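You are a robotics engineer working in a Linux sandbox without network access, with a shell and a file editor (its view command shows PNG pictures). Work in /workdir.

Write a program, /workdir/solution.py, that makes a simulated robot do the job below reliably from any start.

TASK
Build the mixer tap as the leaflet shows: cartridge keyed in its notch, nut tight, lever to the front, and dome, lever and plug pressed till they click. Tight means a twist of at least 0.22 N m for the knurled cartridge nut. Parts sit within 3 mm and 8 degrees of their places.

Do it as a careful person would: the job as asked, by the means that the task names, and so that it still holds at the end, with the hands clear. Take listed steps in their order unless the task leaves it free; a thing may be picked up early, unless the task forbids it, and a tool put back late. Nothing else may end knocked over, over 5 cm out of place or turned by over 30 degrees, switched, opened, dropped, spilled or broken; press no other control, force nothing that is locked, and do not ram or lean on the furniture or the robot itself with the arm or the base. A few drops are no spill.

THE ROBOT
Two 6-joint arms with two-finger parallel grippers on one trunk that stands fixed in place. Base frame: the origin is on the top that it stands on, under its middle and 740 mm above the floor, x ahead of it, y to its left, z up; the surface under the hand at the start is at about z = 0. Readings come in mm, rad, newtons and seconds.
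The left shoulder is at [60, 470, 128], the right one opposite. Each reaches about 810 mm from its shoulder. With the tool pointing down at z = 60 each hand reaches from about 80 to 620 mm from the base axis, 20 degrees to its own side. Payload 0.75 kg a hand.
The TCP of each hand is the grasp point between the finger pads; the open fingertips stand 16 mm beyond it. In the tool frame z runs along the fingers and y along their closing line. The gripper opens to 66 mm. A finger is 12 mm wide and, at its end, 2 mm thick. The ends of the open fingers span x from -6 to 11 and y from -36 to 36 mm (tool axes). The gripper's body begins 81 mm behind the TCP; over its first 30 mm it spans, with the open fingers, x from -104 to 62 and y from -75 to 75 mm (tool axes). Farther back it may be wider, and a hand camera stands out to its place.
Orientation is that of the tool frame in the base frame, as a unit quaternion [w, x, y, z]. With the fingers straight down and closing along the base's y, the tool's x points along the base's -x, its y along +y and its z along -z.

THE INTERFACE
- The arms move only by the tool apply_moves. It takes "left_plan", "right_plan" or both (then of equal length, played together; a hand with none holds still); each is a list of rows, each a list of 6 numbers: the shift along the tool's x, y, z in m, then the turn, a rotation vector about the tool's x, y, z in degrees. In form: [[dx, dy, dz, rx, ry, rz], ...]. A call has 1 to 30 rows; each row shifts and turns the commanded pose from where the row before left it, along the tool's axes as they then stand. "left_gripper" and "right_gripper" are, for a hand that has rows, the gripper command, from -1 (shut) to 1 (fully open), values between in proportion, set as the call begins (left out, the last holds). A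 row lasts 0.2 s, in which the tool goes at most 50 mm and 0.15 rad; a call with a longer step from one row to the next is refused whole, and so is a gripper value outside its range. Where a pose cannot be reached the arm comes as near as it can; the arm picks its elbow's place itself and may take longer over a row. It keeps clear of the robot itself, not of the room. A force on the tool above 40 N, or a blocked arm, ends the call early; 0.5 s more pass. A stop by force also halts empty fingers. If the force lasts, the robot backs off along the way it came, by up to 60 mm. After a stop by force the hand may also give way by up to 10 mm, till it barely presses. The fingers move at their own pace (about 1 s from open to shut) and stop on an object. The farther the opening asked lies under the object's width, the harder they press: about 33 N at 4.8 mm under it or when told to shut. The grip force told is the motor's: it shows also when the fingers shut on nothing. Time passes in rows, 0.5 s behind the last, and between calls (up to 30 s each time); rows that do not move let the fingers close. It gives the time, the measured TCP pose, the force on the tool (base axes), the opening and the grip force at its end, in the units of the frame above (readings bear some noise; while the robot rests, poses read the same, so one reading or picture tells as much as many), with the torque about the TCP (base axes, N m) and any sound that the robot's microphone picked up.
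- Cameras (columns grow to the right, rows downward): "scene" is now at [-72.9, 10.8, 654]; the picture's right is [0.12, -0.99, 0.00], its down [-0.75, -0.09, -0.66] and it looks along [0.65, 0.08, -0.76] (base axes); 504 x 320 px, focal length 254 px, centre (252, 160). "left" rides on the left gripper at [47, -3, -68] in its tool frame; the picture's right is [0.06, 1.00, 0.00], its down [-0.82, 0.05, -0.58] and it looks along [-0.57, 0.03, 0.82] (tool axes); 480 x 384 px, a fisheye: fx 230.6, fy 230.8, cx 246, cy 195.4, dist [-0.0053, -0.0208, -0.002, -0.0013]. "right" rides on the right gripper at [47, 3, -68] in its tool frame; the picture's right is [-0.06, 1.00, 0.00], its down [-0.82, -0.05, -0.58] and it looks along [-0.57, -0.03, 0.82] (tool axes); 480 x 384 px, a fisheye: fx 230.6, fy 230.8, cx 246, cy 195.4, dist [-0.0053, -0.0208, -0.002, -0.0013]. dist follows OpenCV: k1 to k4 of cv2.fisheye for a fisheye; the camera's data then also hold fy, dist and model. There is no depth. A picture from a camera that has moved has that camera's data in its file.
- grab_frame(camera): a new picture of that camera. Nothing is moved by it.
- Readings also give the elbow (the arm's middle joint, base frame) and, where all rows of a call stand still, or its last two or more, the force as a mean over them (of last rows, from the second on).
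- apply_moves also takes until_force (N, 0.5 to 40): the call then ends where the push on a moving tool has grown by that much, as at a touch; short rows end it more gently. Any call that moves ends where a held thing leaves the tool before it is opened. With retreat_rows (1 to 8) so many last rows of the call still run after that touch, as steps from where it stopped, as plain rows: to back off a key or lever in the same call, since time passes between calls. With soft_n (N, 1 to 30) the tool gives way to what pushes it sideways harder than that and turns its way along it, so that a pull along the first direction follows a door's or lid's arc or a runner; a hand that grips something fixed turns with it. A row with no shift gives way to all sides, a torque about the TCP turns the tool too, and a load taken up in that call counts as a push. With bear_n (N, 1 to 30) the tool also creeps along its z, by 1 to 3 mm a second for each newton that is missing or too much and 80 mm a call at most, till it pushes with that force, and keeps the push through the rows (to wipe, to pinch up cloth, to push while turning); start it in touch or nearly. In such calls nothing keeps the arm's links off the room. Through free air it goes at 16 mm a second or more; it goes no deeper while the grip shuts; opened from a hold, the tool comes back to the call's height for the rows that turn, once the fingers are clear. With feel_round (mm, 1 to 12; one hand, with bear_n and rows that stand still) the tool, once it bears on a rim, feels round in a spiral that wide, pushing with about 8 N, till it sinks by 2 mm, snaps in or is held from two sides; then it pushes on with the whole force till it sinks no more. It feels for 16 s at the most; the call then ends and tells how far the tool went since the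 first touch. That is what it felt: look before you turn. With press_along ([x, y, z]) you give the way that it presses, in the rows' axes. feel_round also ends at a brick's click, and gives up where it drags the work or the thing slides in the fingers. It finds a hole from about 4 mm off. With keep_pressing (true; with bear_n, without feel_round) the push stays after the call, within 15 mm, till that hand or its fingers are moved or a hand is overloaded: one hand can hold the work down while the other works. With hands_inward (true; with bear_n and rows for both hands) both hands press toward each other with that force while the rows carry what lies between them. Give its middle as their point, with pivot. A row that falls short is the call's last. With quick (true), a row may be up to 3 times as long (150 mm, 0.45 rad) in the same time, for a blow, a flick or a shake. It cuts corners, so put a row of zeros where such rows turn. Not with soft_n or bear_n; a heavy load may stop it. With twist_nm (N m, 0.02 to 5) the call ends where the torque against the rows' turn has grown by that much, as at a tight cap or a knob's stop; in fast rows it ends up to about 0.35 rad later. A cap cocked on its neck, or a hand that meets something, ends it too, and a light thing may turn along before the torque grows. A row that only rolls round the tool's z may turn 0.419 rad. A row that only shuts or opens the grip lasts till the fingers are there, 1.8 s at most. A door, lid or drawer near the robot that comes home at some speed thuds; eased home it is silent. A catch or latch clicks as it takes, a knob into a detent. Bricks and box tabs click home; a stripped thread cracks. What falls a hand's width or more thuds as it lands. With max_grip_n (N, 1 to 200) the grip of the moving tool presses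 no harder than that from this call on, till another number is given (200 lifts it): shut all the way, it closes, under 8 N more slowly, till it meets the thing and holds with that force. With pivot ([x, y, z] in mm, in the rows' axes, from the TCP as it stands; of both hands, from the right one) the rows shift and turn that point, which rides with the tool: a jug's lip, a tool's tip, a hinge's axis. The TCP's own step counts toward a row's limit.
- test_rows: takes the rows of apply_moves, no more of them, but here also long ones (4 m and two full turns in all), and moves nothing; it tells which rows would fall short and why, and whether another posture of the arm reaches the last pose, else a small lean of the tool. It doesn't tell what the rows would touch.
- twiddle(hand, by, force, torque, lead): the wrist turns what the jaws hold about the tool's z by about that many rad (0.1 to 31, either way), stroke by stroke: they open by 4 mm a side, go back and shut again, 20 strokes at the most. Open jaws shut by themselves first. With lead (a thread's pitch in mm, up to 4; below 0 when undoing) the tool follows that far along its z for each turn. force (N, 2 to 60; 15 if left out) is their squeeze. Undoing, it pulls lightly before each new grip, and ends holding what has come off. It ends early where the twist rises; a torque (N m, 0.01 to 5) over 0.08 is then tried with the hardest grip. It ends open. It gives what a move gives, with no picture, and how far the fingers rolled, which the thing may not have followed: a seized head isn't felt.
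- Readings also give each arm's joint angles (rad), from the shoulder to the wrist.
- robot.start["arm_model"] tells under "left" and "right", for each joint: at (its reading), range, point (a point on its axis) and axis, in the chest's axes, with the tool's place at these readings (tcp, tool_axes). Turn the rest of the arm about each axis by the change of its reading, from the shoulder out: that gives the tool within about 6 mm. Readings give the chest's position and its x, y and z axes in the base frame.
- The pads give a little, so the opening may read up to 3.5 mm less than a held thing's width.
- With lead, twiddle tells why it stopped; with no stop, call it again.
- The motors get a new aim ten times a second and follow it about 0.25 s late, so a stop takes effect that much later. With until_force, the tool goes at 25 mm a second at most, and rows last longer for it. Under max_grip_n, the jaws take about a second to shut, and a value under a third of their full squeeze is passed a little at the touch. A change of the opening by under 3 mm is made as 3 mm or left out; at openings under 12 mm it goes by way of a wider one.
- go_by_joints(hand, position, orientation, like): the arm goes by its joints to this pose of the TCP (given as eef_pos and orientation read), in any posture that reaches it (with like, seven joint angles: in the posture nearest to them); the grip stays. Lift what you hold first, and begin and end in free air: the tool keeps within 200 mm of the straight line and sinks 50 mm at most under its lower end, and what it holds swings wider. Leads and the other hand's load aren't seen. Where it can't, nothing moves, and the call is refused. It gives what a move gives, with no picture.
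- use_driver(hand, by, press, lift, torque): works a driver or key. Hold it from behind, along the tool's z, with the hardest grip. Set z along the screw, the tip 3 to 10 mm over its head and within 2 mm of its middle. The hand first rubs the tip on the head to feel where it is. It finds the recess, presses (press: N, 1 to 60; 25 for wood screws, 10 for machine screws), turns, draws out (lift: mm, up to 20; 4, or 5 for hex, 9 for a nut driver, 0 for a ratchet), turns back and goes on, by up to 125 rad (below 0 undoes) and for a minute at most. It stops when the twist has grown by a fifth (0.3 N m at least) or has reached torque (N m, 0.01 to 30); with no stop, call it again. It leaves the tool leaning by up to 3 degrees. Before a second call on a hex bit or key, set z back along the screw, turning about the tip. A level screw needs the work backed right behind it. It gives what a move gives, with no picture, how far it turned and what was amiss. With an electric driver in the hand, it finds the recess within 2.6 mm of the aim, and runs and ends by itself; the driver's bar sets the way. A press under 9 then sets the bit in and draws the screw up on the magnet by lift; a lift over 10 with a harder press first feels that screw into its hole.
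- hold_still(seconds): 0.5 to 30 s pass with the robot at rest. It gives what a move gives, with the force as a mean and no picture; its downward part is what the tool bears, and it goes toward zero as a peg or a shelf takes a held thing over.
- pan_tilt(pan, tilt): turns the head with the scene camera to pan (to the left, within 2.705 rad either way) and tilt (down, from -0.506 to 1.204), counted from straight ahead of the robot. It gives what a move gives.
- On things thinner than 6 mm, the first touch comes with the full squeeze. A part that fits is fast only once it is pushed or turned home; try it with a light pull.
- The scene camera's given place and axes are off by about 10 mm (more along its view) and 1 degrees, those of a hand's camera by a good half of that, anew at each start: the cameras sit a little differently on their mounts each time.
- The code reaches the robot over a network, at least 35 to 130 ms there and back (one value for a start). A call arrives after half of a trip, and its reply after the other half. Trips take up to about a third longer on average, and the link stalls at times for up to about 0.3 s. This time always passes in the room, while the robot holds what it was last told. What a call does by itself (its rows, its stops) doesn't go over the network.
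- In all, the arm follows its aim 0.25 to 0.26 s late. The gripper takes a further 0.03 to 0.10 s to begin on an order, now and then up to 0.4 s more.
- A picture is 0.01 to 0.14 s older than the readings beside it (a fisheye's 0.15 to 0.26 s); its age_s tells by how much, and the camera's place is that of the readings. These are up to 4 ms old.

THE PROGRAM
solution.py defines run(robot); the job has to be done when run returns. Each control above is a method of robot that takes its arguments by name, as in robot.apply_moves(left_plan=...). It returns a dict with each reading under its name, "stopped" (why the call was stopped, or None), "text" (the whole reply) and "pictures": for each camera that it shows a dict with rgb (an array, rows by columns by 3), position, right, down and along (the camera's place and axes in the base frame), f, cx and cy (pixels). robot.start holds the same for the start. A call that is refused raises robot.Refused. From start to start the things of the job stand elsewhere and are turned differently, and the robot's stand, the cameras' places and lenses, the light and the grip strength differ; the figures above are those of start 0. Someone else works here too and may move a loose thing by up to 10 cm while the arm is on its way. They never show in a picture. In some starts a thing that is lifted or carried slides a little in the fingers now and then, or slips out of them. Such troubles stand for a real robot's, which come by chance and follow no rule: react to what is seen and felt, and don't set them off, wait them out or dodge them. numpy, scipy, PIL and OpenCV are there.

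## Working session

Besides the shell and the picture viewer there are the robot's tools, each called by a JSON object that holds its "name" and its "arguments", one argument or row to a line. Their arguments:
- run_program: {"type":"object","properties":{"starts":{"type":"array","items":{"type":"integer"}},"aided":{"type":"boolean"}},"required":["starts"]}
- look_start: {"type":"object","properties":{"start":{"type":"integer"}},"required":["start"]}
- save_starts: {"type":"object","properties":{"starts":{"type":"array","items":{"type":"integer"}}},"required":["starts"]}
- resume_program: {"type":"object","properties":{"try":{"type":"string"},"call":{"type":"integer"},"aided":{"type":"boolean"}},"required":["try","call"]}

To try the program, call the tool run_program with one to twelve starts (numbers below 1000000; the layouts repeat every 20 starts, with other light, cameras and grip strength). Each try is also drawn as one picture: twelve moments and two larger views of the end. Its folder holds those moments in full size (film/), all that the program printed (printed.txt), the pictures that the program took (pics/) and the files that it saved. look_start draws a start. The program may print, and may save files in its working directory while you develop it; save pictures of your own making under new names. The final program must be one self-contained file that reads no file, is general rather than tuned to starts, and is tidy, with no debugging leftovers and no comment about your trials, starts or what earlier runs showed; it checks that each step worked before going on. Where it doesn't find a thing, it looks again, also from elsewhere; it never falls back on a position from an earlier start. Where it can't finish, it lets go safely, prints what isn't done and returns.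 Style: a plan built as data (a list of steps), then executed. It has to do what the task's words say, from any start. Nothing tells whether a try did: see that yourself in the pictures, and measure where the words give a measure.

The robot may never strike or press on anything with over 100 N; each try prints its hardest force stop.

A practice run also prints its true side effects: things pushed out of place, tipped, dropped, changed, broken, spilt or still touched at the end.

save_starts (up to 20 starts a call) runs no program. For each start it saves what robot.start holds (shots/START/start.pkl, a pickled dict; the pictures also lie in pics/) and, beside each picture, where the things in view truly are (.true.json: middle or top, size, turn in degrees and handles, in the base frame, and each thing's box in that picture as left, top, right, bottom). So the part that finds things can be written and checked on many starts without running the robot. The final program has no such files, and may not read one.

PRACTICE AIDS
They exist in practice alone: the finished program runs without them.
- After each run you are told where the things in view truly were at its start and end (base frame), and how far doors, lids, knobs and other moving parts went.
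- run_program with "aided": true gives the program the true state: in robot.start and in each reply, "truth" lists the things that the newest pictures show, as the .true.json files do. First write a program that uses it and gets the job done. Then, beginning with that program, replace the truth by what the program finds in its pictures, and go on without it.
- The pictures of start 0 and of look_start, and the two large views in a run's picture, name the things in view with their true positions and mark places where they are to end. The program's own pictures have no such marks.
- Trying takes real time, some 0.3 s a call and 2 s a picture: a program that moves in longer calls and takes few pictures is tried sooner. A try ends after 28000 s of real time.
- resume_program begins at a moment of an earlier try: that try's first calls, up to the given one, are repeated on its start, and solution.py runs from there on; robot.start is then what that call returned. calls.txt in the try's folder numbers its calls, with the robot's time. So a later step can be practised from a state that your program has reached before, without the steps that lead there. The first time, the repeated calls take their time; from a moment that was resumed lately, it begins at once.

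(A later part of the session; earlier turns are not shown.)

View /tmp/a.png

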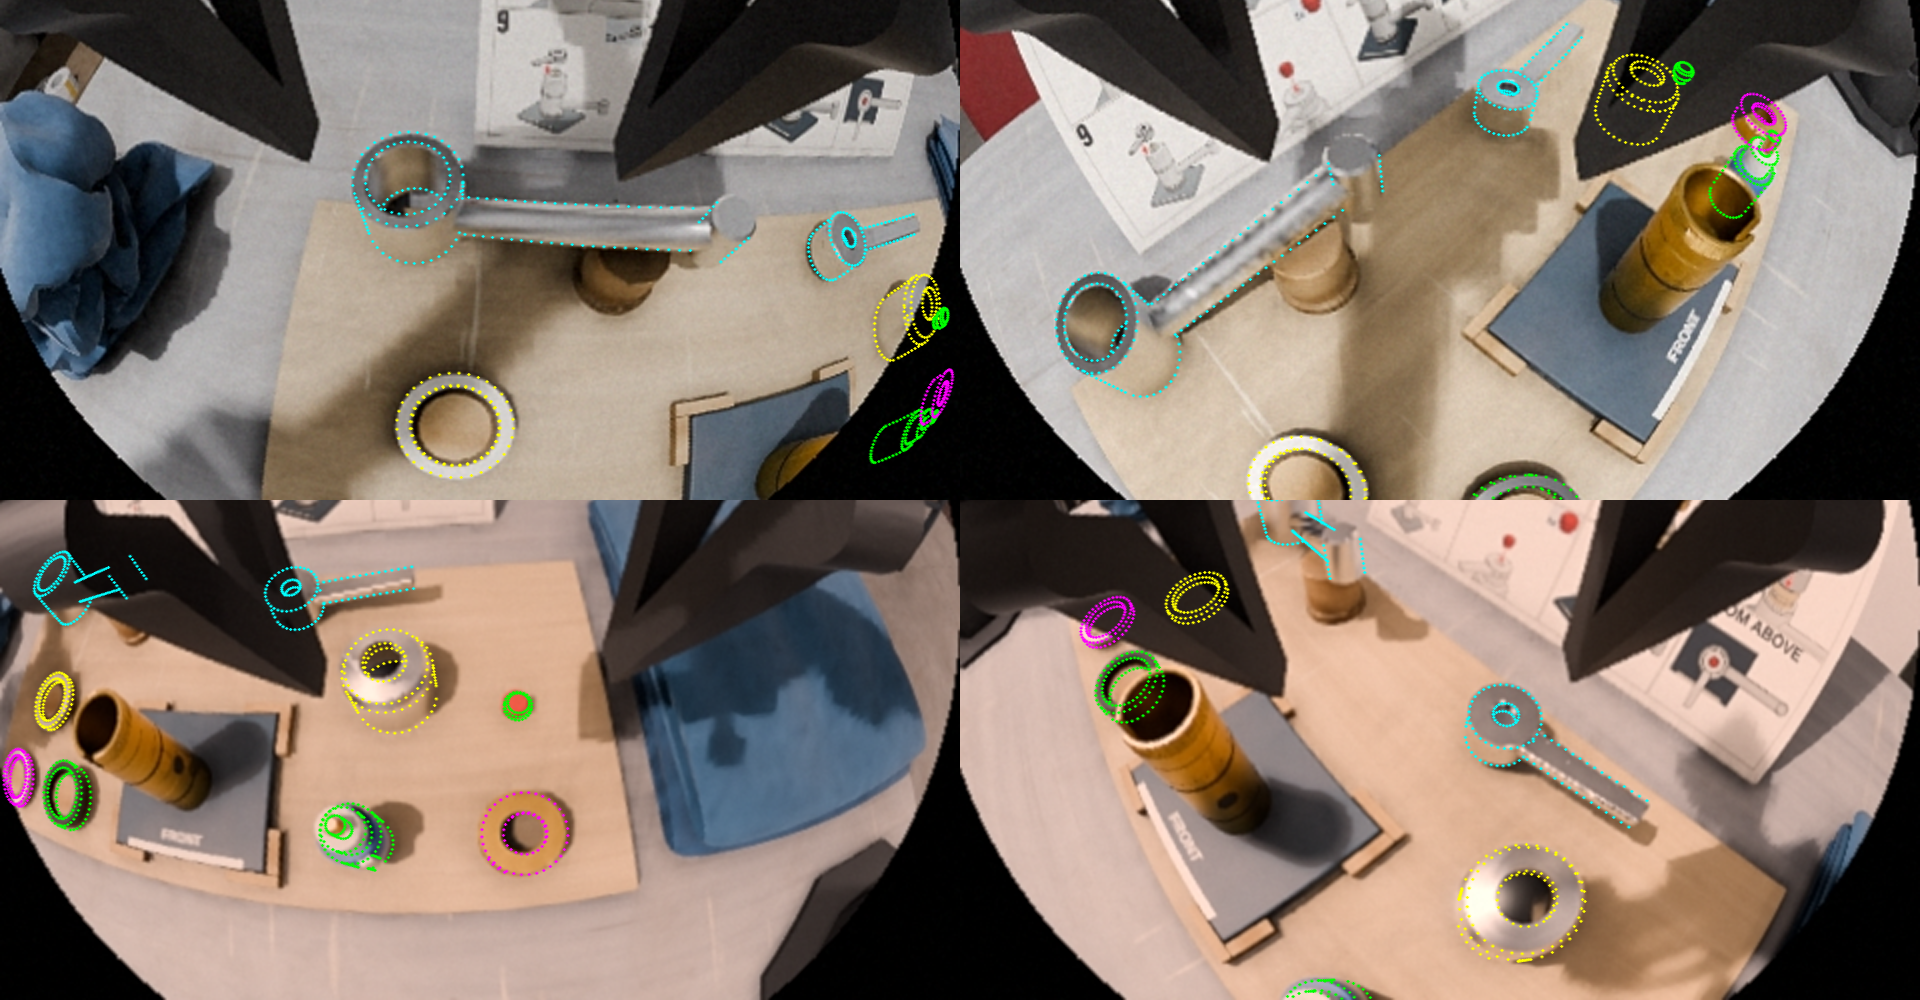

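```bash
cd /workdir && ls -la . src dev && wc -l src/*.py dev/*.py && cat src/a_geom.py src/b_view.py
```

```text
.:
total 40
drwxr-xr-x  9 agent agent 4096 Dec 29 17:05 .
drwxr-xr-x 22 root  root  4096 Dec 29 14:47 ..
drwxr-xr-x  3 agent agent 4096 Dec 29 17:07 dev
drwxr-xr-x  3 agent agent 4096 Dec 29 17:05 old
drwxr-xr-x  2 agent agent 4096 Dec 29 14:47 pics
drwxr-xr-x 41 agent agent 4096 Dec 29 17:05 runs
drwxr-xr-x 22 agent agent 4096 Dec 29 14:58 shots
-rw-r--r--  1 agent agent 1077 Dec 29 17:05 solution.py
drwxr-xr-x  2 agent agent 4096 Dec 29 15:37 src
drwxr-xr-x  3 agent agent 4096 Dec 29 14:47 start0

dev:
total 318616
drwxr-xr-x 3 agent agent      4096 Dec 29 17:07 .
drwxr-xr-x 9 agent agent      4096 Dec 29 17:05 ..
-rw-r--r-- 1 agent agent 185853397 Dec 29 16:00 V0.pkl
drwxr-xr-x 2 agent agent      4096 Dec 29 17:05 __pycache__
-rw-r--r-- 1 agent agent      1921 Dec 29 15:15 ba.py
-rw-r--r-- 1 agent agent      6435 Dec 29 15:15 ba1.pkl
-rw-r--r-- 1 agent agent      2287 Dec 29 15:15 ba1.py
-rw-r--r-- 1 agent agent      5005 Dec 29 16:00 ba2.py
-rwxr-xr-x 1 agent agent        63 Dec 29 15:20 build.sh
-rw-r--r-- 1 agent agent      2367 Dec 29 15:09 cam.py
-rw-r--r-- 1 agent agent     50647 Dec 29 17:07 core.py
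-rw-r--r-- 1 agent agent      4154 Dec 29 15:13 edge.py
-rw-r--r-- 1 agent agent      1495 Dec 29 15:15 err1.py
-rw-r--r-- 1 agent agent      2520 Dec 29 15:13 finger.pkl
-rw-r--r-- 1 agent agent      2426 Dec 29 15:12 fingerfit.py
-rw-r--r-- 1 agent agent      2316 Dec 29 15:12 fingerfit2.py
-rw-r--r-- 1 agent agent      1425 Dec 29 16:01 fitc.py
-rw-r--r-- 1 agent agent      3280 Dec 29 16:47 harness.py
-rw-r--r-- 1 agent agent      1205 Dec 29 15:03 kin.py
-rw-r--r-- 1 agent agent      1356 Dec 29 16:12 kq.py
-rw-r--r-- 1 agent agent      1644 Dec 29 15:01 lib0.py
-rw-r--r-- 1 agent agent      1964 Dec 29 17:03 mg.py
-rw-r--r-- 1 agent agent       596 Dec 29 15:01 mont.py
-rw-r--r-- 1 agent agent      1487 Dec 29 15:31 mv.py
-rw-r--r-- 1 agent agent       938 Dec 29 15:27 plot.py
-rw-r--r-- 1 agent agent       701 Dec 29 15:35 prep.py
-rw-r--r-- 1 agent agent      1840 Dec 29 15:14 rectv.py
-rw-r--r-- 1 agent agent      6671 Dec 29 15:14 reg0.pkl
-rw-r--r-- 1 agent agent      1114 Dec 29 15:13 reg0.py
-rw-r--r-- 1 agent agent       271 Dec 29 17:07 sets.py
-rw-r--r-- 1 agent agent      4740 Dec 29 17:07 shape.py
-rw-r--r-- 1 agent agent 140192539 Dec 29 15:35 starts.pkl
-rw-r--r-- 1 agent agent      1043 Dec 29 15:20 t0.py
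-rw-r--r-- 1 agent agent       687 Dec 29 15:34 t1.py
-rw-r--r-- 1 agent agent      2472 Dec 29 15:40 vv.py

src:
total 68
drwxr-xr-x 2 agent agent  4096 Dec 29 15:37 .
drwxr-xr-x 9 agent agent  4096 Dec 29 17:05 ..
-rw-r--r-- 1 agent agent  2663 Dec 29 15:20 a_geom.py
-rw-r--r-- 1 agent agent  8814 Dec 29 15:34 b_view.py
-rw-r--r-- 1 agent agent 16343 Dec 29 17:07 c_arm.py
-rw-r--r-- 1 agent agent  2409 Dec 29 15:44 d_parts.py
-rw-r--r-- 1 agent agent  6040 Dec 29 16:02 e_kinds.py
-rw-r--r-- 1 agent agent 14378 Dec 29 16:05 f_job.py
    99 src/a_geom.py
   184 src/b_view.py
   312 src/c_arm.py
    47 src/d_parts.py
   113 src/e_kinds.py
   274 src/f_job.py
    32 dev/ba.py
    30 dev/ba1.py
    72 dev/ba2.py
    41 dev/cam.py
  1029 dev/core.py
    67 dev/edge.py
    28 dev/err1.py
    51 dev/fingerfit.py
    46 dev/fingerfit2.py
    22 dev/fitc.py
    56 dev/harness.py
    29 dev/kin.py
    26 dev/kq.py
    30 dev/lib0.py
    29 dev/mg.py
     9 dev/mont.py
    22 dev/mv.py
    15 dev/plot.py
    15 dev/prep.py
    29 dev/rectv.py
    19 dev/reg0.py
     7 dev/sets.py
    76 dev/shape.py
    18 dev/t0.py
    10 dev/t1.py
    41 dev/vv.py
  2878 total
from collections import namedtuple

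import cv2
import numpy as np

UP = np.array([0.0, 0.0, 1.0])


class Trouble(Exception):
    """A step did not work out as planned."""


# ------------------------------------------------------------------ geometry
# Poses are 4 x 4 matrices in mm. Unless said otherwise they are given in the board
# frame: origin on the table under the tap body, x to the back, y to the left, z up.

def unit(v):
    return v / (np.linalg.norm(v, axis=-1, keepdims=True) + 1e-12)


def wrap(degrees):
    return (degrees + 180) % 360 - 180


def rotation(degrees):
    return cv2.Rodrigues(np.radians(np.asarray(degrees, float)))[0]


def rotation_vector(R):
    skew = np.array([R[2, 1] - R[1, 2], R[0, 2] - R[2, 0], R[1, 0] - R[0, 1]]) / 2
    sine, cosine = np.linalg.norm(skew), (np.trace(R) - 1) / 2
    if cosine < -0.99:
        return np.degrees(cv2.Rodrigues(np.ascontiguousarray(R))[0].ravel())
    return unit(skew) * np.degrees(np.arctan2(sine, cosine))


def pose(place=(0, 0, 0), turn=(0, 0, 0)):
    T = np.eye(4)
    T[:3, :3] = turn if np.ndim(turn) == 2 else rotation(turn)
    T[:3, 3] = place
    return T


def upright(x, y, z, yaw=0.0):
    return pose((x, y, z), (0, 0, yaw))


def hand_pose(place, yaw, lean):
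    """Fingers down and leaning towards yaw, the way that the hand's camera looks."""
    return pose(place, rotation((0, 0, yaw)) @ rotation((0, -lean, 0)) @ np.diag([-1.0, 1, -1]))


def inverse(T):
    return pose(-T[:3, :3].T @ T[:3, 3], T[:3, :3].T)


def carry(T, points):
    return np.asarray(points, float) @ T[:3, :3].T + T[:3, 3]


def nudged(T, step):
    """T shifted by step[:3] (mm) and turned about its own origin by step[3:] (degrees)."""
    return pose(T[:3, 3] + step[:3], rotation(step[3:]) @ T[:3, :3])


def raised(T, height):
    return pose(T[:3, 3] + UP * height, T[:3, :3])


def difference(A, B):
    """The step that nudges B into A."""
    return np.r_[A[:3, 3] - B[:3, 3], rotation_vector(A[:3, :3] @ B[:3, :3].T)]


def yaw_of(T):
    return np.degrees(np.arctan2(T[1, 0], T[0, 0]))


def tilt_of(T):
    return np.degrees(np.arccos(np.clip(T[2, 2], -1, 1)))


def heading(degrees):
    a = np.radians(degrees)
    return np.stack([np.cos(a), np.sin(a), 0 * a], -1)


def grid(*axes):
    return np.stack(np.meshgrid(*axes, indexing="ij"), -1).reshape(-1, len(axes))


def span(half, step):
    return np.arange(-(half // step), half // step + 1) * step


def slopes(function, size):
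    """Value and Jacobian at zero of a function of a vector."""
    value = function(np.zeros(size))
    return value, np.stack([function(1e-3 * e) - value for e in np.eye(size)], -1) / 1e-3


# ------------------------------------------------------------------ outlines
# An outline is an array of edge samples. Each row holds a point, the edge's direction,
# the direction across the edge, and how the colour changes in that direction.

LIGHTER = np.full(3, 0.58)
WARMER = np.array([1.06, 0.0, -1.06])
REDDER = np.array([1.2, -1.2, 0.0])
BESIDE_WHITE = np.array([0.2, -0.4, -1.0])
PLAINER = np.array([-0.4, 0.3, 1.1])
DARKER, COOLER, CHANGED = -LIGHTER, -WARMER, np.zeros(3)


def line(a, b, across, change, count):
    a, b = np.array(a, float), np.array(b, float)
    points = a + (b - a) * ((np.arange(count) + 0.5) / count)[:, None]
    return np.hstack([points, np.tile(np.r_[unit(b - a), across, change], (count, 1))])


def circle(radius, z, change, count, start=0.0, end=360.0):
    out = heading(start + (end - start) * (np.arange(count) + 0.5) / count)
    return np.hstack([radius * out + z * UP, np.cross(UP, out), out, np.tile(change, (count, 1))])


def flanks(radius, eye):
    """Bearings at which the sides of an upright cylinder are seen edge-on from eye."""
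    towards = np.degrees(np.arctan2(eye[1], eye[0]))
    half = np.degrees(np.arccos(min(radius / (np.hypot(*eye[:2]) + 1e-9), 1)))
    return towards - half, towards + half


def far_arc(radius, z, change, count, eye):
    first, second = flanks(radius, eye)
    return circle(radius, z, change, count, second, first + 360)


def near_arc(radius, z, change, count, eye):
    return circle(radius, z, change, count, *flanks(radius, eye))


def sides(radius, low, high, change, count, eye):
    return np.vstack([line(radius * out + low * UP, radius * out + high * UP, out, change, count)
                      for out in heading(np.array(flanks(radius, eye)))])


def rod(a, b, radius, change, count, eye):
    """The two long edges of a round bar from a to b."""
    a, b = np.array(a, float), np.array(b, float)
    across = unit(np.cross(b - a, eye - a))
    return np.vstack([line(a + radius * out, b + radius * out, out, change, count) for out in (across, -across)])


def placed(T, outline):
    turn = T[:3, :3].T
    return np.hstack([carry(T, outline[:, :3]), outline[:, 3:6] @ turn, outline[:, 6:9] @ turn,
                      outline[:, 9:]])


def drum(radius, low, high):
    """Corner points of a cylinder."""
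    rim = radius * heading(np.arange(0.0, 360, 15))
    return np.vstack([rim + low * UP, rim + high * UP])


# ------------------------------------------------------------------ pictures

def pick(image, pixels):
    """Image values at an array of pixel places; zero outside the image."""
    flat = pixels.reshape(-1, 2).astype(np.float32)
    count = len(flat)
    flat = np.vstack([flat, np.zeros((-count % 1024, 2), np.float32)]).reshape(-1, 1024, 2)
    values = cv2.remap(image, flat, None, cv2.INTER_LINEAR)
    return values.reshape(-1, *image.shape[2:])[:count].reshape(pixels.shape[:-1] + image.shape[2:])


def response(step, change):
    """How strongly colour steps go the way that an outline expects."""
    return np.where(np.any(change, -1), (step * change).sum(-1), 0.6 * np.linalg.norm(step, axis=-1))


class View:
    """A picture, its lens, the camera's pose and the pixels that nothing hides."""

    def __init__(self, picture):
        self.rgb = cv2.GaussianBlur(np.asarray(picture["rgb"], np.float32), (0, 0), 0.6)
        self.focal = np.array([picture["f"], picture.get("fy", picture["f"])])
        self.centre = np.array([picture["cx"], picture["cy"]]) - 0.5
        self.fisheye = picture.get("dist")
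        axes = np.array([picture["right"], picture["down"], picture["along"]]).T
        left, _, right = np.linalg.svd(axes)
        self.camera = pose(picture["position"], left @ right)
        rows, columns = np.indices(self.rgb.shape[:2])
        self.clear = np.zeros(rows.shape, np.float32)
        self.clear[3:-3, 3:-3] = 1
        if self.fisheye is not None:
            self.clear[np.hypot(columns - self.centre[0], rows - self.centre[1]) > self.focal[0]] = 0

    def pixels(self, points):
        """Pixel places of points that are given in the camera's frame."""
        off_axis = np.hypot(points[..., 0], points[..., 1]) + 1e-9
        angle = np.minimum(np.arctan2(off_axis, points[..., 2]), 1.5)
        if self.fisheye is None:
            radius = np.tan(angle)
        else:
            radius = angle * np.polyval([*self.fisheye[::-1], 1], angle * angle)
        return points[..., :2] * (radius / off_axis)[..., None] * self.focal + self.centre

    def seen(self, points):
        return self.pixels(carry(inverse(self.camera), points))

    def without(self, solids):
        """The mask of clear pixels, less those that the given convex solids cover."""
        clear = self.clear.copy()
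        for corners in solids:
            ahead = carry(inverse(self.camera), corners)
            ahead = ahead[ahead[:, 2] > 0]
            if len(ahead) > 2:
                cv2.fillConvexPoly(clear, cv2.convexHull(self.pixels(ahead).round().astype(np.int32)), 0)
        return clear

    def project(self, outline):
        """Pixel places and outward normals of an outline given in the camera's frame."""
        points = outline[..., :3]
        places = self.pixels(points)
        along = unit(self.pixels(points + 0.1 * outline[..., 3:6]) - places)
        normals = np.stack([along[..., 1], -along[..., 0]], -1)
        across = self.pixels(points + 0.1 * outline[..., 6:9]) - places
        return places, normals * np.sign((normals * across).sum(-1, keepdims=True))

    def match(self, outline, reach, clear):
        """For each sample: the best edge within reach pixels, its normal, whether there is
        one, and whether the sample is in sight."""
        places, normals = self.project(outline)
        offsets = span(reach + 2.5, 0.5)
        colours = pick(self.rgb, places[:, None] + offsets[:, None] * normals[:, None])
        steps, offsets = colours[:, 4:] - colours[:, :-4], offsets[2:-2]
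        strength = response(steps, outline[:, None, 9:])
        peaks = (strength >= np.roll(strength, 1, 1)) & (strength > np.roll(strength, -1, 1))
        peaks &= (np.abs(offsets) <= reach + 0.5) & (strength > 9)
        best = (peaks * np.minimum(strength, 70) * np.exp(-(offsets / reach) ** 2)).argmax(1)
        # Colour is blurrier than brightness, so the whole step tells the edge's exact place.
        size = np.linalg.norm(steps, axis=-1)
        near = np.abs(offsets - offsets[best][:, None]) <= 1
        top, rows = np.clip((size * near).argmax(1), 1, len(offsets) - 2), np.arange(len(best))
        before, at, after = size[rows, top - 1], size[rows, top], size[rows, top + 1]
        fine = np.clip((before - after) / np.minimum(before - 2 * at + after, -1e-6), -1, 1) / 4
        edges = places + (offsets[top] + fine)[:, None] * normals
        in_sight = pick(clear, places) > 0.99
        return edges, normals, peaks.any(1) & in_sight & (pick(clear, edges) > 0.99), in_sight

    def rate(self, outlines, blur, clear):
        """Edge support, from 0 to 1, for each of many outlines given in the camera's frame."""
        places, normals = self.project(outlines)
        soft = cv2.GaussianBlur(self.rgb, (0, 0), blur)
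        steps = pick(soft, places + blur * normals) - pick(soft, places - blur * normals)
        weights = pick(clear, places)
        support = np.clip(response(steps, outlines[..., 9:]) / 25, -0.3, 1)
        return (support * weights).sum(-1) / (weights.sum(-1) + 0.2 * weights.shape[-1])

    def fit(self, outline_at, spread, reaches, clear, start=None, noise=1.0):
        """Find the parameters whose outline lies on the picture's edges.

        outline_at(parameters) gives the outline in the camera's frame; the parameters are
        expected around zero with the covariance spread."""
        prior = np.linalg.inv(spread)
        values = np.zeros(len(spread)) if start is None else np.array(start, float)
        for reach in reaches:
            edges, normals, found, in_sight = self.match(outline_at(values), reach, clear)

            def misses(step):
                return ((self.pixels(outline_at(values + step)[:, :3]) - edges) * normals).sum(1)

            miss, slope = slopes(misses, len(values))
            for _ in range(4):
                weights = found / (1 + (3 * miss / reach) ** 2) / (noise * max(1, reach / 3)) ** 2
                information = slope.T @ (slope * weights[:, None]) + prior
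                step = -np.linalg.solve(information, slope.T @ (weights * miss) + prior @ values)
                values, miss = values + step, miss + slope @ step
        hits = (found * np.exp(-miss ** 2)).sum()
        return Fit(values, np.linalg.inv(information), hits, hits / max(in_sight.sum(), 1))


Fit = namedtuple("Fit", "values spread hits share")
```

```bash
cd /workdir && cat src/c_arm.py src/d_parts.py
```

```text
# ------------------------------------------------------------------ the arms

JOINTS = [0, 1, 3, 4, 5, 6]
OPEN = 66.0
LEAST_ELBOW = 0.62
# How far (rad) a joint trails its command: by friction, and for each metre of the hand's
# lever about it by friction under load and by sag.
FRICTION = np.array([2.4, 6.3, 5.8, 2.8, 3.8, 2.8]) / 1000
LOAD_FRICTION = np.array([0.0, 26, 0, 0, 0, 0]) / 1000
SAG = np.array([0.0, 44, 21, 42, 25, 0]) / 1000
MOST_DRIFT = np.array([5.0, 5, 9, 1.5, 1.5, 1.5])
STIFFNESS = np.array([150.0, 190, 370, 55, 140, 20])  # N m per rad
# Outline of a finger as its camera sees it, in the tool frame with the hand shut.
FINGER = np.array([[-20.0, 5.2, -36.1], [-1.3, -0.1, 14.9], [8.55, 0.35, 16.1], [15.5, 18.05, -21.1]])
FINGER_ROOT = np.array([[25.0, 20, -30], [30, 45, -35], [30, 120, -40], [20, 120, -100],
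                        [-45, 60, -110], [-38, 9, -85]])
# Scatter of the errors of an arm: joint zeros, its stand, the camera's mount, and the rest.
ARM_ERRORS = np.r_[1.5, 1.5, 1.5, 3, 3, 3, 15, 15, 2, [0.8] * 3, [0.3] * 3, [0.35] * 3, [0.12] * 3]


def finger_points(points, width):
    return [(points + [0, width / 2, 0]) * [1, side, 1] for side in (1, -1)]


def finger_outline(width):
    """The edges of both fingers in the tool frame."""
    edges = []
    for corners in finger_points(FINGER, width):
        for a, b, count in zip(corners, corners[1:], (24, 5, 20)):
            across = np.cross(b - a, [47, 0, -68] - a) * -np.sign(corners[0, 1])
            edges.append(line(a, b, unit(across), LIGHTER, count))
    return np.vstack(edges)


class Arm:
    """One arm: kinematics, calibration against the board, and friction-aware moves."""

    def __init__(self, robot, side):
        self.robot, self.side = robot, side
        model, chest = robot.start["arm_model"][side], np.array(robot.start["chest position"])
        self.rest = np.array(model["at"])[JOINTS]
        self.limits = np.array(model["range"])[JOINTS] + [0.08, -0.08]
        self.limits[2, 0] = LEAST_ELBOW
        self.pivots = np.array(model["point"])[JOINTS] + chest
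        self.axes = unit(np.array(model["axis"])[JOINTS])
        left, _, right = np.linalg.svd(np.array(model["tool_axes"]).T)
        self.tool_at_rest = pose(model["tcp"] + chest, left @ right)
        self.from_base = np.eye(4)
        self.errors, self.spread = np.zeros(len(ARM_ERRORS)), np.diag(ARM_ERRORS ** 2)
        self.read(robot.start)
        self.mount = inverse(self.chain(self.joints)[0]) @ View(robot.start["pictures"][side]).camera
        self.command, self.anchored = self.joints.copy(), False
        self.drift, self.drive, self.last_look = np.zeros(6), np.zeros(6), None

    # -- kinematics

    def chain(self, joints):
        """The tool's pose in the base frame by the motors, and its Jacobian (mm, degrees)."""
        T, pivots, axes = np.eye(4), [], []
        for pivot, axis, angle in zip(self.pivots, self.axes, joints - self.rest):
            pivots.append(carry(T, pivot))
            axes.append(T[:3, :3] @ axis)
            turn = rotation(axis * np.degrees(angle))
            T = T @ pose(pivot - turn @ pivot, turn)
        T, axes = T @ self.tool_at_rest, np.array(axes)
        return T, np.vstack([np.cross(axes, T[:3, 3] - pivots).T, np.degrees(axes).T])

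    def tool(self, joints=None, errors=None):
        """Where the tool truly is."""
        joints = self.joints if joints is None else joints
        errors = self.errors if errors is None else errors
        T = self.from_base @ self.chain(joints + np.radians(errors[:6]))[0]
        return nudged(T, errors[15:] + np.r_[errors[6:9], 0, 0, 0])

    def camera(self, errors=None):
        errors = self.errors if errors is None else errors
        return self.tool(errors=errors) @ nudged(self.mount, errors[9:15])

    def solve(self, target, roll=None):
        """Joint readings that bring the tool to target, or None. The elbow is up; the
        wrist's roll is the one nearest to roll."""
        shifted = nudged(target, -self.errors[15:] - np.r_[self.errors[6:9], 0, 0, 0])
        goal = inverse(self.from_base) @ shifted
        shoulder, elbow, wrist = self.pivots[[1, 2, 4]]
        centre = carry(goal, carry(inverse(self.tool_at_rest), wrist))
        upper, fore, distance = np.linalg.norm([elbow - shoulder, wrist - elbow, centre - shoulder], axis=1)
        if not abs(upper - fore) + 50 < distance < upper + fore - 2:
            return None

        def angle(axis, a, b):
            a, b = a - axis * (a @ axis), b - axis * (b @ axis)
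            return np.arctan2(np.cross(a, b) @ axis, a @ b)

        def turn(joint, by):
            return rotation(self.axes[joint] * np.degrees(by))

        bend = np.arccos((distance ** 2 - upper ** 2 - fore ** 2) / (2 * upper * fore))
        step = np.zeros(6)
        step[0] = angle(self.axes[0], wrist - shoulder, centre - shoulder)
        step[2] = bend - angle(self.axes[2], elbow - shoulder, wrist - elbow)
        folded = elbow - shoulder + turn(2, step[2]) @ (wrist - elbow)
        step[1] = angle(self.axes[1], folded, turn(0, -step[0]) @ (centre - shoulder))
        rest = (turn(0, step[0]) @ turn(1, step[1]) @ turn(2, step[2])).T @ goal[:3, :3] \
            @ self.tool_at_rest[:3, :3].T
        pointing = rest @ self.axes[5]
        step[3] = angle(self.axes[3], self.axes[5], pointing)
        step[4] = angle(self.axes[4], self.axes[5], turn(3, -step[3]) @ pointing)
        step[5] = angle(self.axes[5], self.axes[4], turn(4, -step[4]) @ turn(3, -step[3]) @ rest @ self.axes[4])
        joints = self.rest + step
        T, slope = self.chain(joints)
        joints += np.linalg.solve(slope, difference(goal, T)) - np.radians(self.errors[:6])
        joints[5] = np.radians(wrap(np.degrees(joints[5] - (roll or 0)))) + (roll or 0)
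        inside = (joints > self.limits[:, 0]) & (joints < self.limits[:, 1])
        return joints if inside.all() and abs(joints[3]) < 1.5 and joints[4] > 0.3 else None

    # -- readings

    def read(self, reply):
        """Take in a reply. The tool's place is read more finely than the joints are."""
        joints = np.array(reply[self.side + "_joint angles"])[JOINTS]
        T, slope = self.chain(joints)
        slope, miss = slope[:3], reply[self.side + "_eef_pos"] - T[:3, 3]
        self.joints = joints + np.linalg.solve(slope.T @ slope + 200 ** 2 * np.eye(6), slope.T @ miss)
        self.width = reply[self.side + "_width"]
        force = reply.get(self.side + "_mean force", reply[self.side + "_ft_force"])
        self.force = self.from_base[:3, :3] @ force
        self.reply = reply

    def clicked(self):
        return "click" in self.reply["text"].lower()

    # -- moving

    def play(self, commands, rests=0, **options):
        """Send the motors through a list of joint commands. Tells whether all were played."""
        rows, ends = [], []
        for goal in commands:
            start = ends[-1] if ends else self.command
            step = difference(self.chain(goal)[0], self.chain(start)[0])
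            count = int(max(np.linalg.norm(step[:3]) / 32, np.linalg.norm(step[3:]) / 7,
                            np.abs(goal - start).max() / 0.125)) + 1
            for joints in np.linspace(start, goal, count + 1)[1:]:
                before = self.chain(ends[-1] if ends else self.command)[0]
                row = inverse(before) @ self.chain(joints)[0]
                rows.append([*(row[:3, 3] / 1000), *rotation_vector(row[:3, :3])])
                ends.append(joints)
        rows += [[0.0] * 6] * rests
        ends += [ends[-1] if ends else self.command] * rests
        for first in range(0, len(rows), 30):
            batch = [[float(v) for v in row] for row in rows[first:first + 30]]
            self.read(self.robot.apply_moves(**{self.side + "_plan": batch}, **options))
            if self.reply["stopped"] or "measured one" in self.reply["text"]:
                self.command, self.anchored = self.joints.copy(), False
                return False
            self.command = ends[first + len(batch) - 1]
        return True

    def command_for(self, joints, motion):
        """The command under which the arm, moving that way, comes to rest at joints."""
        slope = self.chain(joints)[1]
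        lever = slope[2] / 1000
        self.drive = np.clip(motion / 0.0012 + 0.7 * self.drive * (LOAD_FRICTION > 0), -1, 1)
        friction = self.drive * (FRICTION + LOAD_FRICTION * np.abs(lever))
        return joints + friction + SAG * lever + np.linalg.solve(slope, self.drift)

    def spare_shoulder(self, joints):
        """The shoulder is imprecise when it reverses: let the others make up for a small step."""
        step = joints[1] - self.joints[1]
        if abs(step) > 0.006 or step * self.drive[1] > 0:
            return joints
        slope = self.chain(joints)[1] * np.array([[1, 1, 1, 0.5, 0.5, 0.5]]).T
        others = np.linalg.lstsq(np.delete(slope, 1, 1), slope[:, 1] * step, rcond=None)[0]
        return joints + np.insert(others, 1, -step)

    def follow(self, path, free=True, **options):
        """Move through a list of joint readings. In free air, what is missed at the end
        corrects the next commands."""
        if len(path) == 1:
            path = [self.spare_shoulder(path[0])]
        goal, commands = self.chain(path[-1])[0], []
        self.drift *= 0.4 + 0.6 * np.exp(-np.linalg.norm(goal[:3, 3] - self.chain(self.joints)[0][:3, 3]) / 60)
        for before, joints in zip([self.joints, *path], path):
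            motion = joints - before
            if np.abs(motion).max() > 0.03:
                commands.append(self.command_for(before + 0.2 * motion, motion))
            commands.append(self.command_for(joints, motion))
        if not self.play(commands, rests=1, **options):
            return False
        if free:
            miss = difference(goal, self.chain(self.joints)[0])
            self.drift = np.clip(self.drift + 0.7 * miss, -MOST_DRIFT, MOST_DRIFT)
        return True

    def line_to(self, target):
        """Joint readings along the straight way to target."""
        start, path = self.tool(), [self.joints]
        step = difference(target, start)
        count = int(max(np.linalg.norm(step[:3]) / 20, np.linalg.norm(step[3:]) / 6)) + 1
        for k in range(count):
            joints = self.solve(nudged(start, step * (k + 1) / count), path[-1][5])
            if joints is not None:
                path.append(joints)
        if joints is None:
            raise Trouble("a pose is out of reach")
        return path[1:]

    def go(self, target, within=None, **options):
        """Move straight to target; with within, correct till the tool is that near (mm)."""
        for _ in range(5):
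            if not self.follow(self.line_to(target), **options):
                return False
            miss = difference(target, self.tool())
            if within is None or np.linalg.norm(miss * [1, 1, 0.7, 0.7, 0.7, 0.3]) < within:
                break
        return True

    def push(self, target, force, point):
        """Head for target while pushing straight down through point with force (N)."""
        joints = self.line_to(target)[-1]
        T, slope = self.chain(joints)
        lever = self.from_base[:3, :3].T @ (point - target[:3, 3])
        sinking = -(slope[2] + np.cross(np.radians(slope[3:]).T, lever)[:, 2]) / 1000
        goal = self.command_for(joints, joints - self.joints) + force * sinking / STIFFNESS
        return self.play(np.linspace(self.command, goal, 3)[1:], rests=2)

    def anchor(self):
        """Rows are steps from the commanded pose, which a stop leaves unknown: set it anew."""
        self.drift, self.drive, self.anchored = np.zeros(6), np.zeros(6), True
        self.command = self.command_for(self.joints, np.zeros(6))
        T = self.chain(self.command)[0]
        turn = np.radians(rotation_vector(T[:3, :3]))
        half = np.linalg.norm(turn) / 2
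        self.read(self.robot.go_by_joints(
            hand=self.side, position=T[:3, 3].tolist(), like=list(self.reply[self.side + "_joint angles"]),
            orientation=np.r_[np.cos(half), np.sin(half) * unit(turn)].tolist()))

    def set_grip(self, width, **options):
        self.play([], rests=1, **{self.side + "_gripper": float(2 * width / OPEN - 1)}, **options)

    # -- seeing

    def snap(self):
        """A picture from the hand's camera with the fingers masked out."""
        view = View(self.robot.grab_frame(camera=self.side)["pictures"][self.side])
        view.camera = self.camera()
        to_camera = inverse(nudged(self.mount, self.errors[9:15]))
        for corners in finger_points(np.vstack([FINGER, FINGER_ROOT]), self.width):
            border = np.linspace(corners, np.roll(corners, -1, 0), 12, axis=1).reshape(-1, 3)
            border = [view.pixels(carry(to_camera, border)).round().astype(np.int32)]
            cv2.fillPoly(view.clear, border, 0)
            cv2.polylines(view.clear, border, True, 0, 5)
        return view

    def find_mount(self, pictures):
        """Find the camera's true place on the hand from (picture, opening) pairs."""
        spread, total = np.diag([5.0, 5, 5, 0.5, 0.5, 0.5]) ** 2, np.zeros(6)
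        for number, (picture, width) in enumerate(pictures):
            view, fingers = View(picture), finger_outline(width)

            def outline_at(step):
                return placed(inverse(nudged(self.mount, total + step)), fingers)

            start = np.zeros(6)
            if number == 0:
                shifts = grid(*[span(16, 1.6)] * 3)
                points = outline_at(start)[:, :3] - (shifts @ self.mount[:3, :3])[:, None]
                places, normals = view.pixels(points), view.project(outline_at(start))[1]
                dark = cv2.GaussianBlur((view.rgb.mean(2) < 75).astype(np.float32), (0, 0), 2)
                contrast = pick(dark, places - 3 * normals) - pick(dark, places + 3 * normals)
                start[:3] = shifts[contrast.mean(1).argmax()]
            fit = view.fit(outline_at, spread, (6, 4, 3, 2, 2), view.clear, start, noise=0.4)
            if fit.share < 0.5:
                raise Trouble(f"the {self.side} camera does not see its fingers")
            total, spread = total + fit.values, fit.spread
        self.mount = nudged(self.mount, total)

    def register(self, view, outline, solids):
        """Fit the camera's pose to an outline of known things and learn the arm's errors."""
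        here = self.tool()
        if self.last_look is not None:
            keep = np.exp(-np.linalg.norm(difference(here, self.last_look) * [1, 1, 1, 3, 3, 2]) / 150)
            fade = np.r_[np.ones(15), np.full(6, keep)]
            self.errors = self.errors * fade
            self.spread = self.spread * np.outer(fade, fade) + np.diag((1 - fade ** 2 * 0.97 ** (fade < 1)) * ARM_ERRORS ** 2)
        expected = view.camera = self.camera()
        _, slope = slopes(lambda step: difference(self.camera(self.errors + step), expected), len(self.errors))
        spread = slope @ self.spread @ slope.T

        def outline_at(step):
            return placed(inverse(nudged(expected, step)), outline)

        start = np.zeros(6)
        if self.last_look is None:
            turns = np.pad(grid(*[span(10, 1.7)] * 3), ((0, 0), (3, 0)))
            support = view.rate(np.array([outline_at(turn)[::2] for turn in turns]), 4, view.clear)
            fits = [view.fit(outline_at, spread, (16, 12, 8, 6, 4, 3, 2), view.clear, turns[k])
                    for k in np.argsort(-support)[:12]]
            start = max(fits, key=lambda fit: fit.hits).values
            view.camera = nudged(expected, start)
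        doubt = np.sqrt(np.trace(spread[:3, :3]) + 12 * np.trace(spread[3:, 3:]))
        reaches = (8, 6, 4, 3, 2, 2) if doubt > 3 else (4, 3, 2, 2)
        fit = view.fit(outline_at, spread, reaches, view.without(solids), start, noise=1.5)
        if fit.share < 0.35 or fit.hits < (60 if self.last_look is None else 12):
            view.camera = expected
            return False
        gain = self.spread @ slope.T @ np.linalg.inv(spread)
        self.errors = self.errors + gain @ fit.values
        self.spread = self.spread - gain @ (spread - fit.spread) @ gain.T
        self.last_look, view.camera, view.fit_info = here, self.camera(), fit
        return True


# ------------------------------------------------------------------ the board and the parts

BOARD_TOP, PLATE_TOP, BODY_TOP, BODY_RADIUS = 12.0, 24.0, 124.0, 21.0


def board_outline(eye):
    """Edges of the board, the body's base plate and its white stripe, as seen from eye."""
    edges = []
    for x, way in ((-74.1, -1), (184.0, 1)):
        z = 0 if way * (eye[0] - x) > 0 else BOARD_TOP
        edges.append(line([x, -286, z], [x, 286, z], [way, 0, 0], COOLER, 70))
    for way in (1, -1):
        z = 0 if way * eye[1] > 290 else BOARD_TOP
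        edges.append(line([-72, way * 289.2, z], [182, way * 289.2, z], [0, way, 0], COOLER, 30))
        z = BOARD_TOP if way * eye[1] > 65 else PLATE_TOP
        edges.append(line([-22, way * 64.2, z], [22, way * 64.2, z], [0, way, 0], WARMER, 12))
        edges.append(line([-53.5, way * 50.2, PLATE_TOP], [-49, way * 50.2, PLATE_TOP], [0, way, 0], DARKER, 3))
    z = BOARD_TOP if eye[0] > 55 else PLATE_TOP
    edges.append(line([54.7, -33, z], [54.7, 33, z], [1, 0, 0], WARMER, 16))
    edges.append(line([-48.45, -48, PLATE_TOP], [-48.45, 48, PLATE_TOP], [1, 0, 0], DARKER, 24))
    if eye[0] < -55:
        edges.append(line([-54.2, -48, PLATE_TOP], [-54.2, 48, PLATE_TOP], [-1, 0, 0], DARKER, 24))
    return np.vstack(edges)


def find_board(view):
    """The board frame's pose in the base frame, from the scene camera, or None."""
    to_camera = inverse(view.camera)
    outline = board_outline(np.array([-300.0, 0, 600]))
    best = []
    for yaw in span(30, 3):
        turned = placed(to_camera @ upright(0, 0, 0, yaw), outline[::3])
        shifts = grid(np.arange(130.0, 480, 10), span(250, 10), [0])
        support = view.rate(turned + np.pad(shifts @ to_camera[:3, :3].T, ((0, 0), (0, 9)))[:, None], 2, view.clear)
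        best.append((support.max(), upright(*shifts[support.argmax()], yaw)))
    fits = []
    for _, guess in sorted(best, key=lambda entry: -entry[0])[:3]:
        fit = view.fit(lambda step: placed(to_camera @ nudged(guess, step), outline),
                       np.diag([20.0, 20, 15, 1, 1, 5]) ** 2, (6, 4, 3, 2), view.clear)
        fits.append((fit.share, nudged(guess, fit.values)))
    share, board = max(fits, key=lambda entry: entry[0])
    if share < 0.45:
        return None
    eye = view.camera[:3, 3]
    return upright(*(eye + (board[:3, 3] - eye) * eye[2] / (eye[2] - board[2, 3])), yaw_of(board))
```

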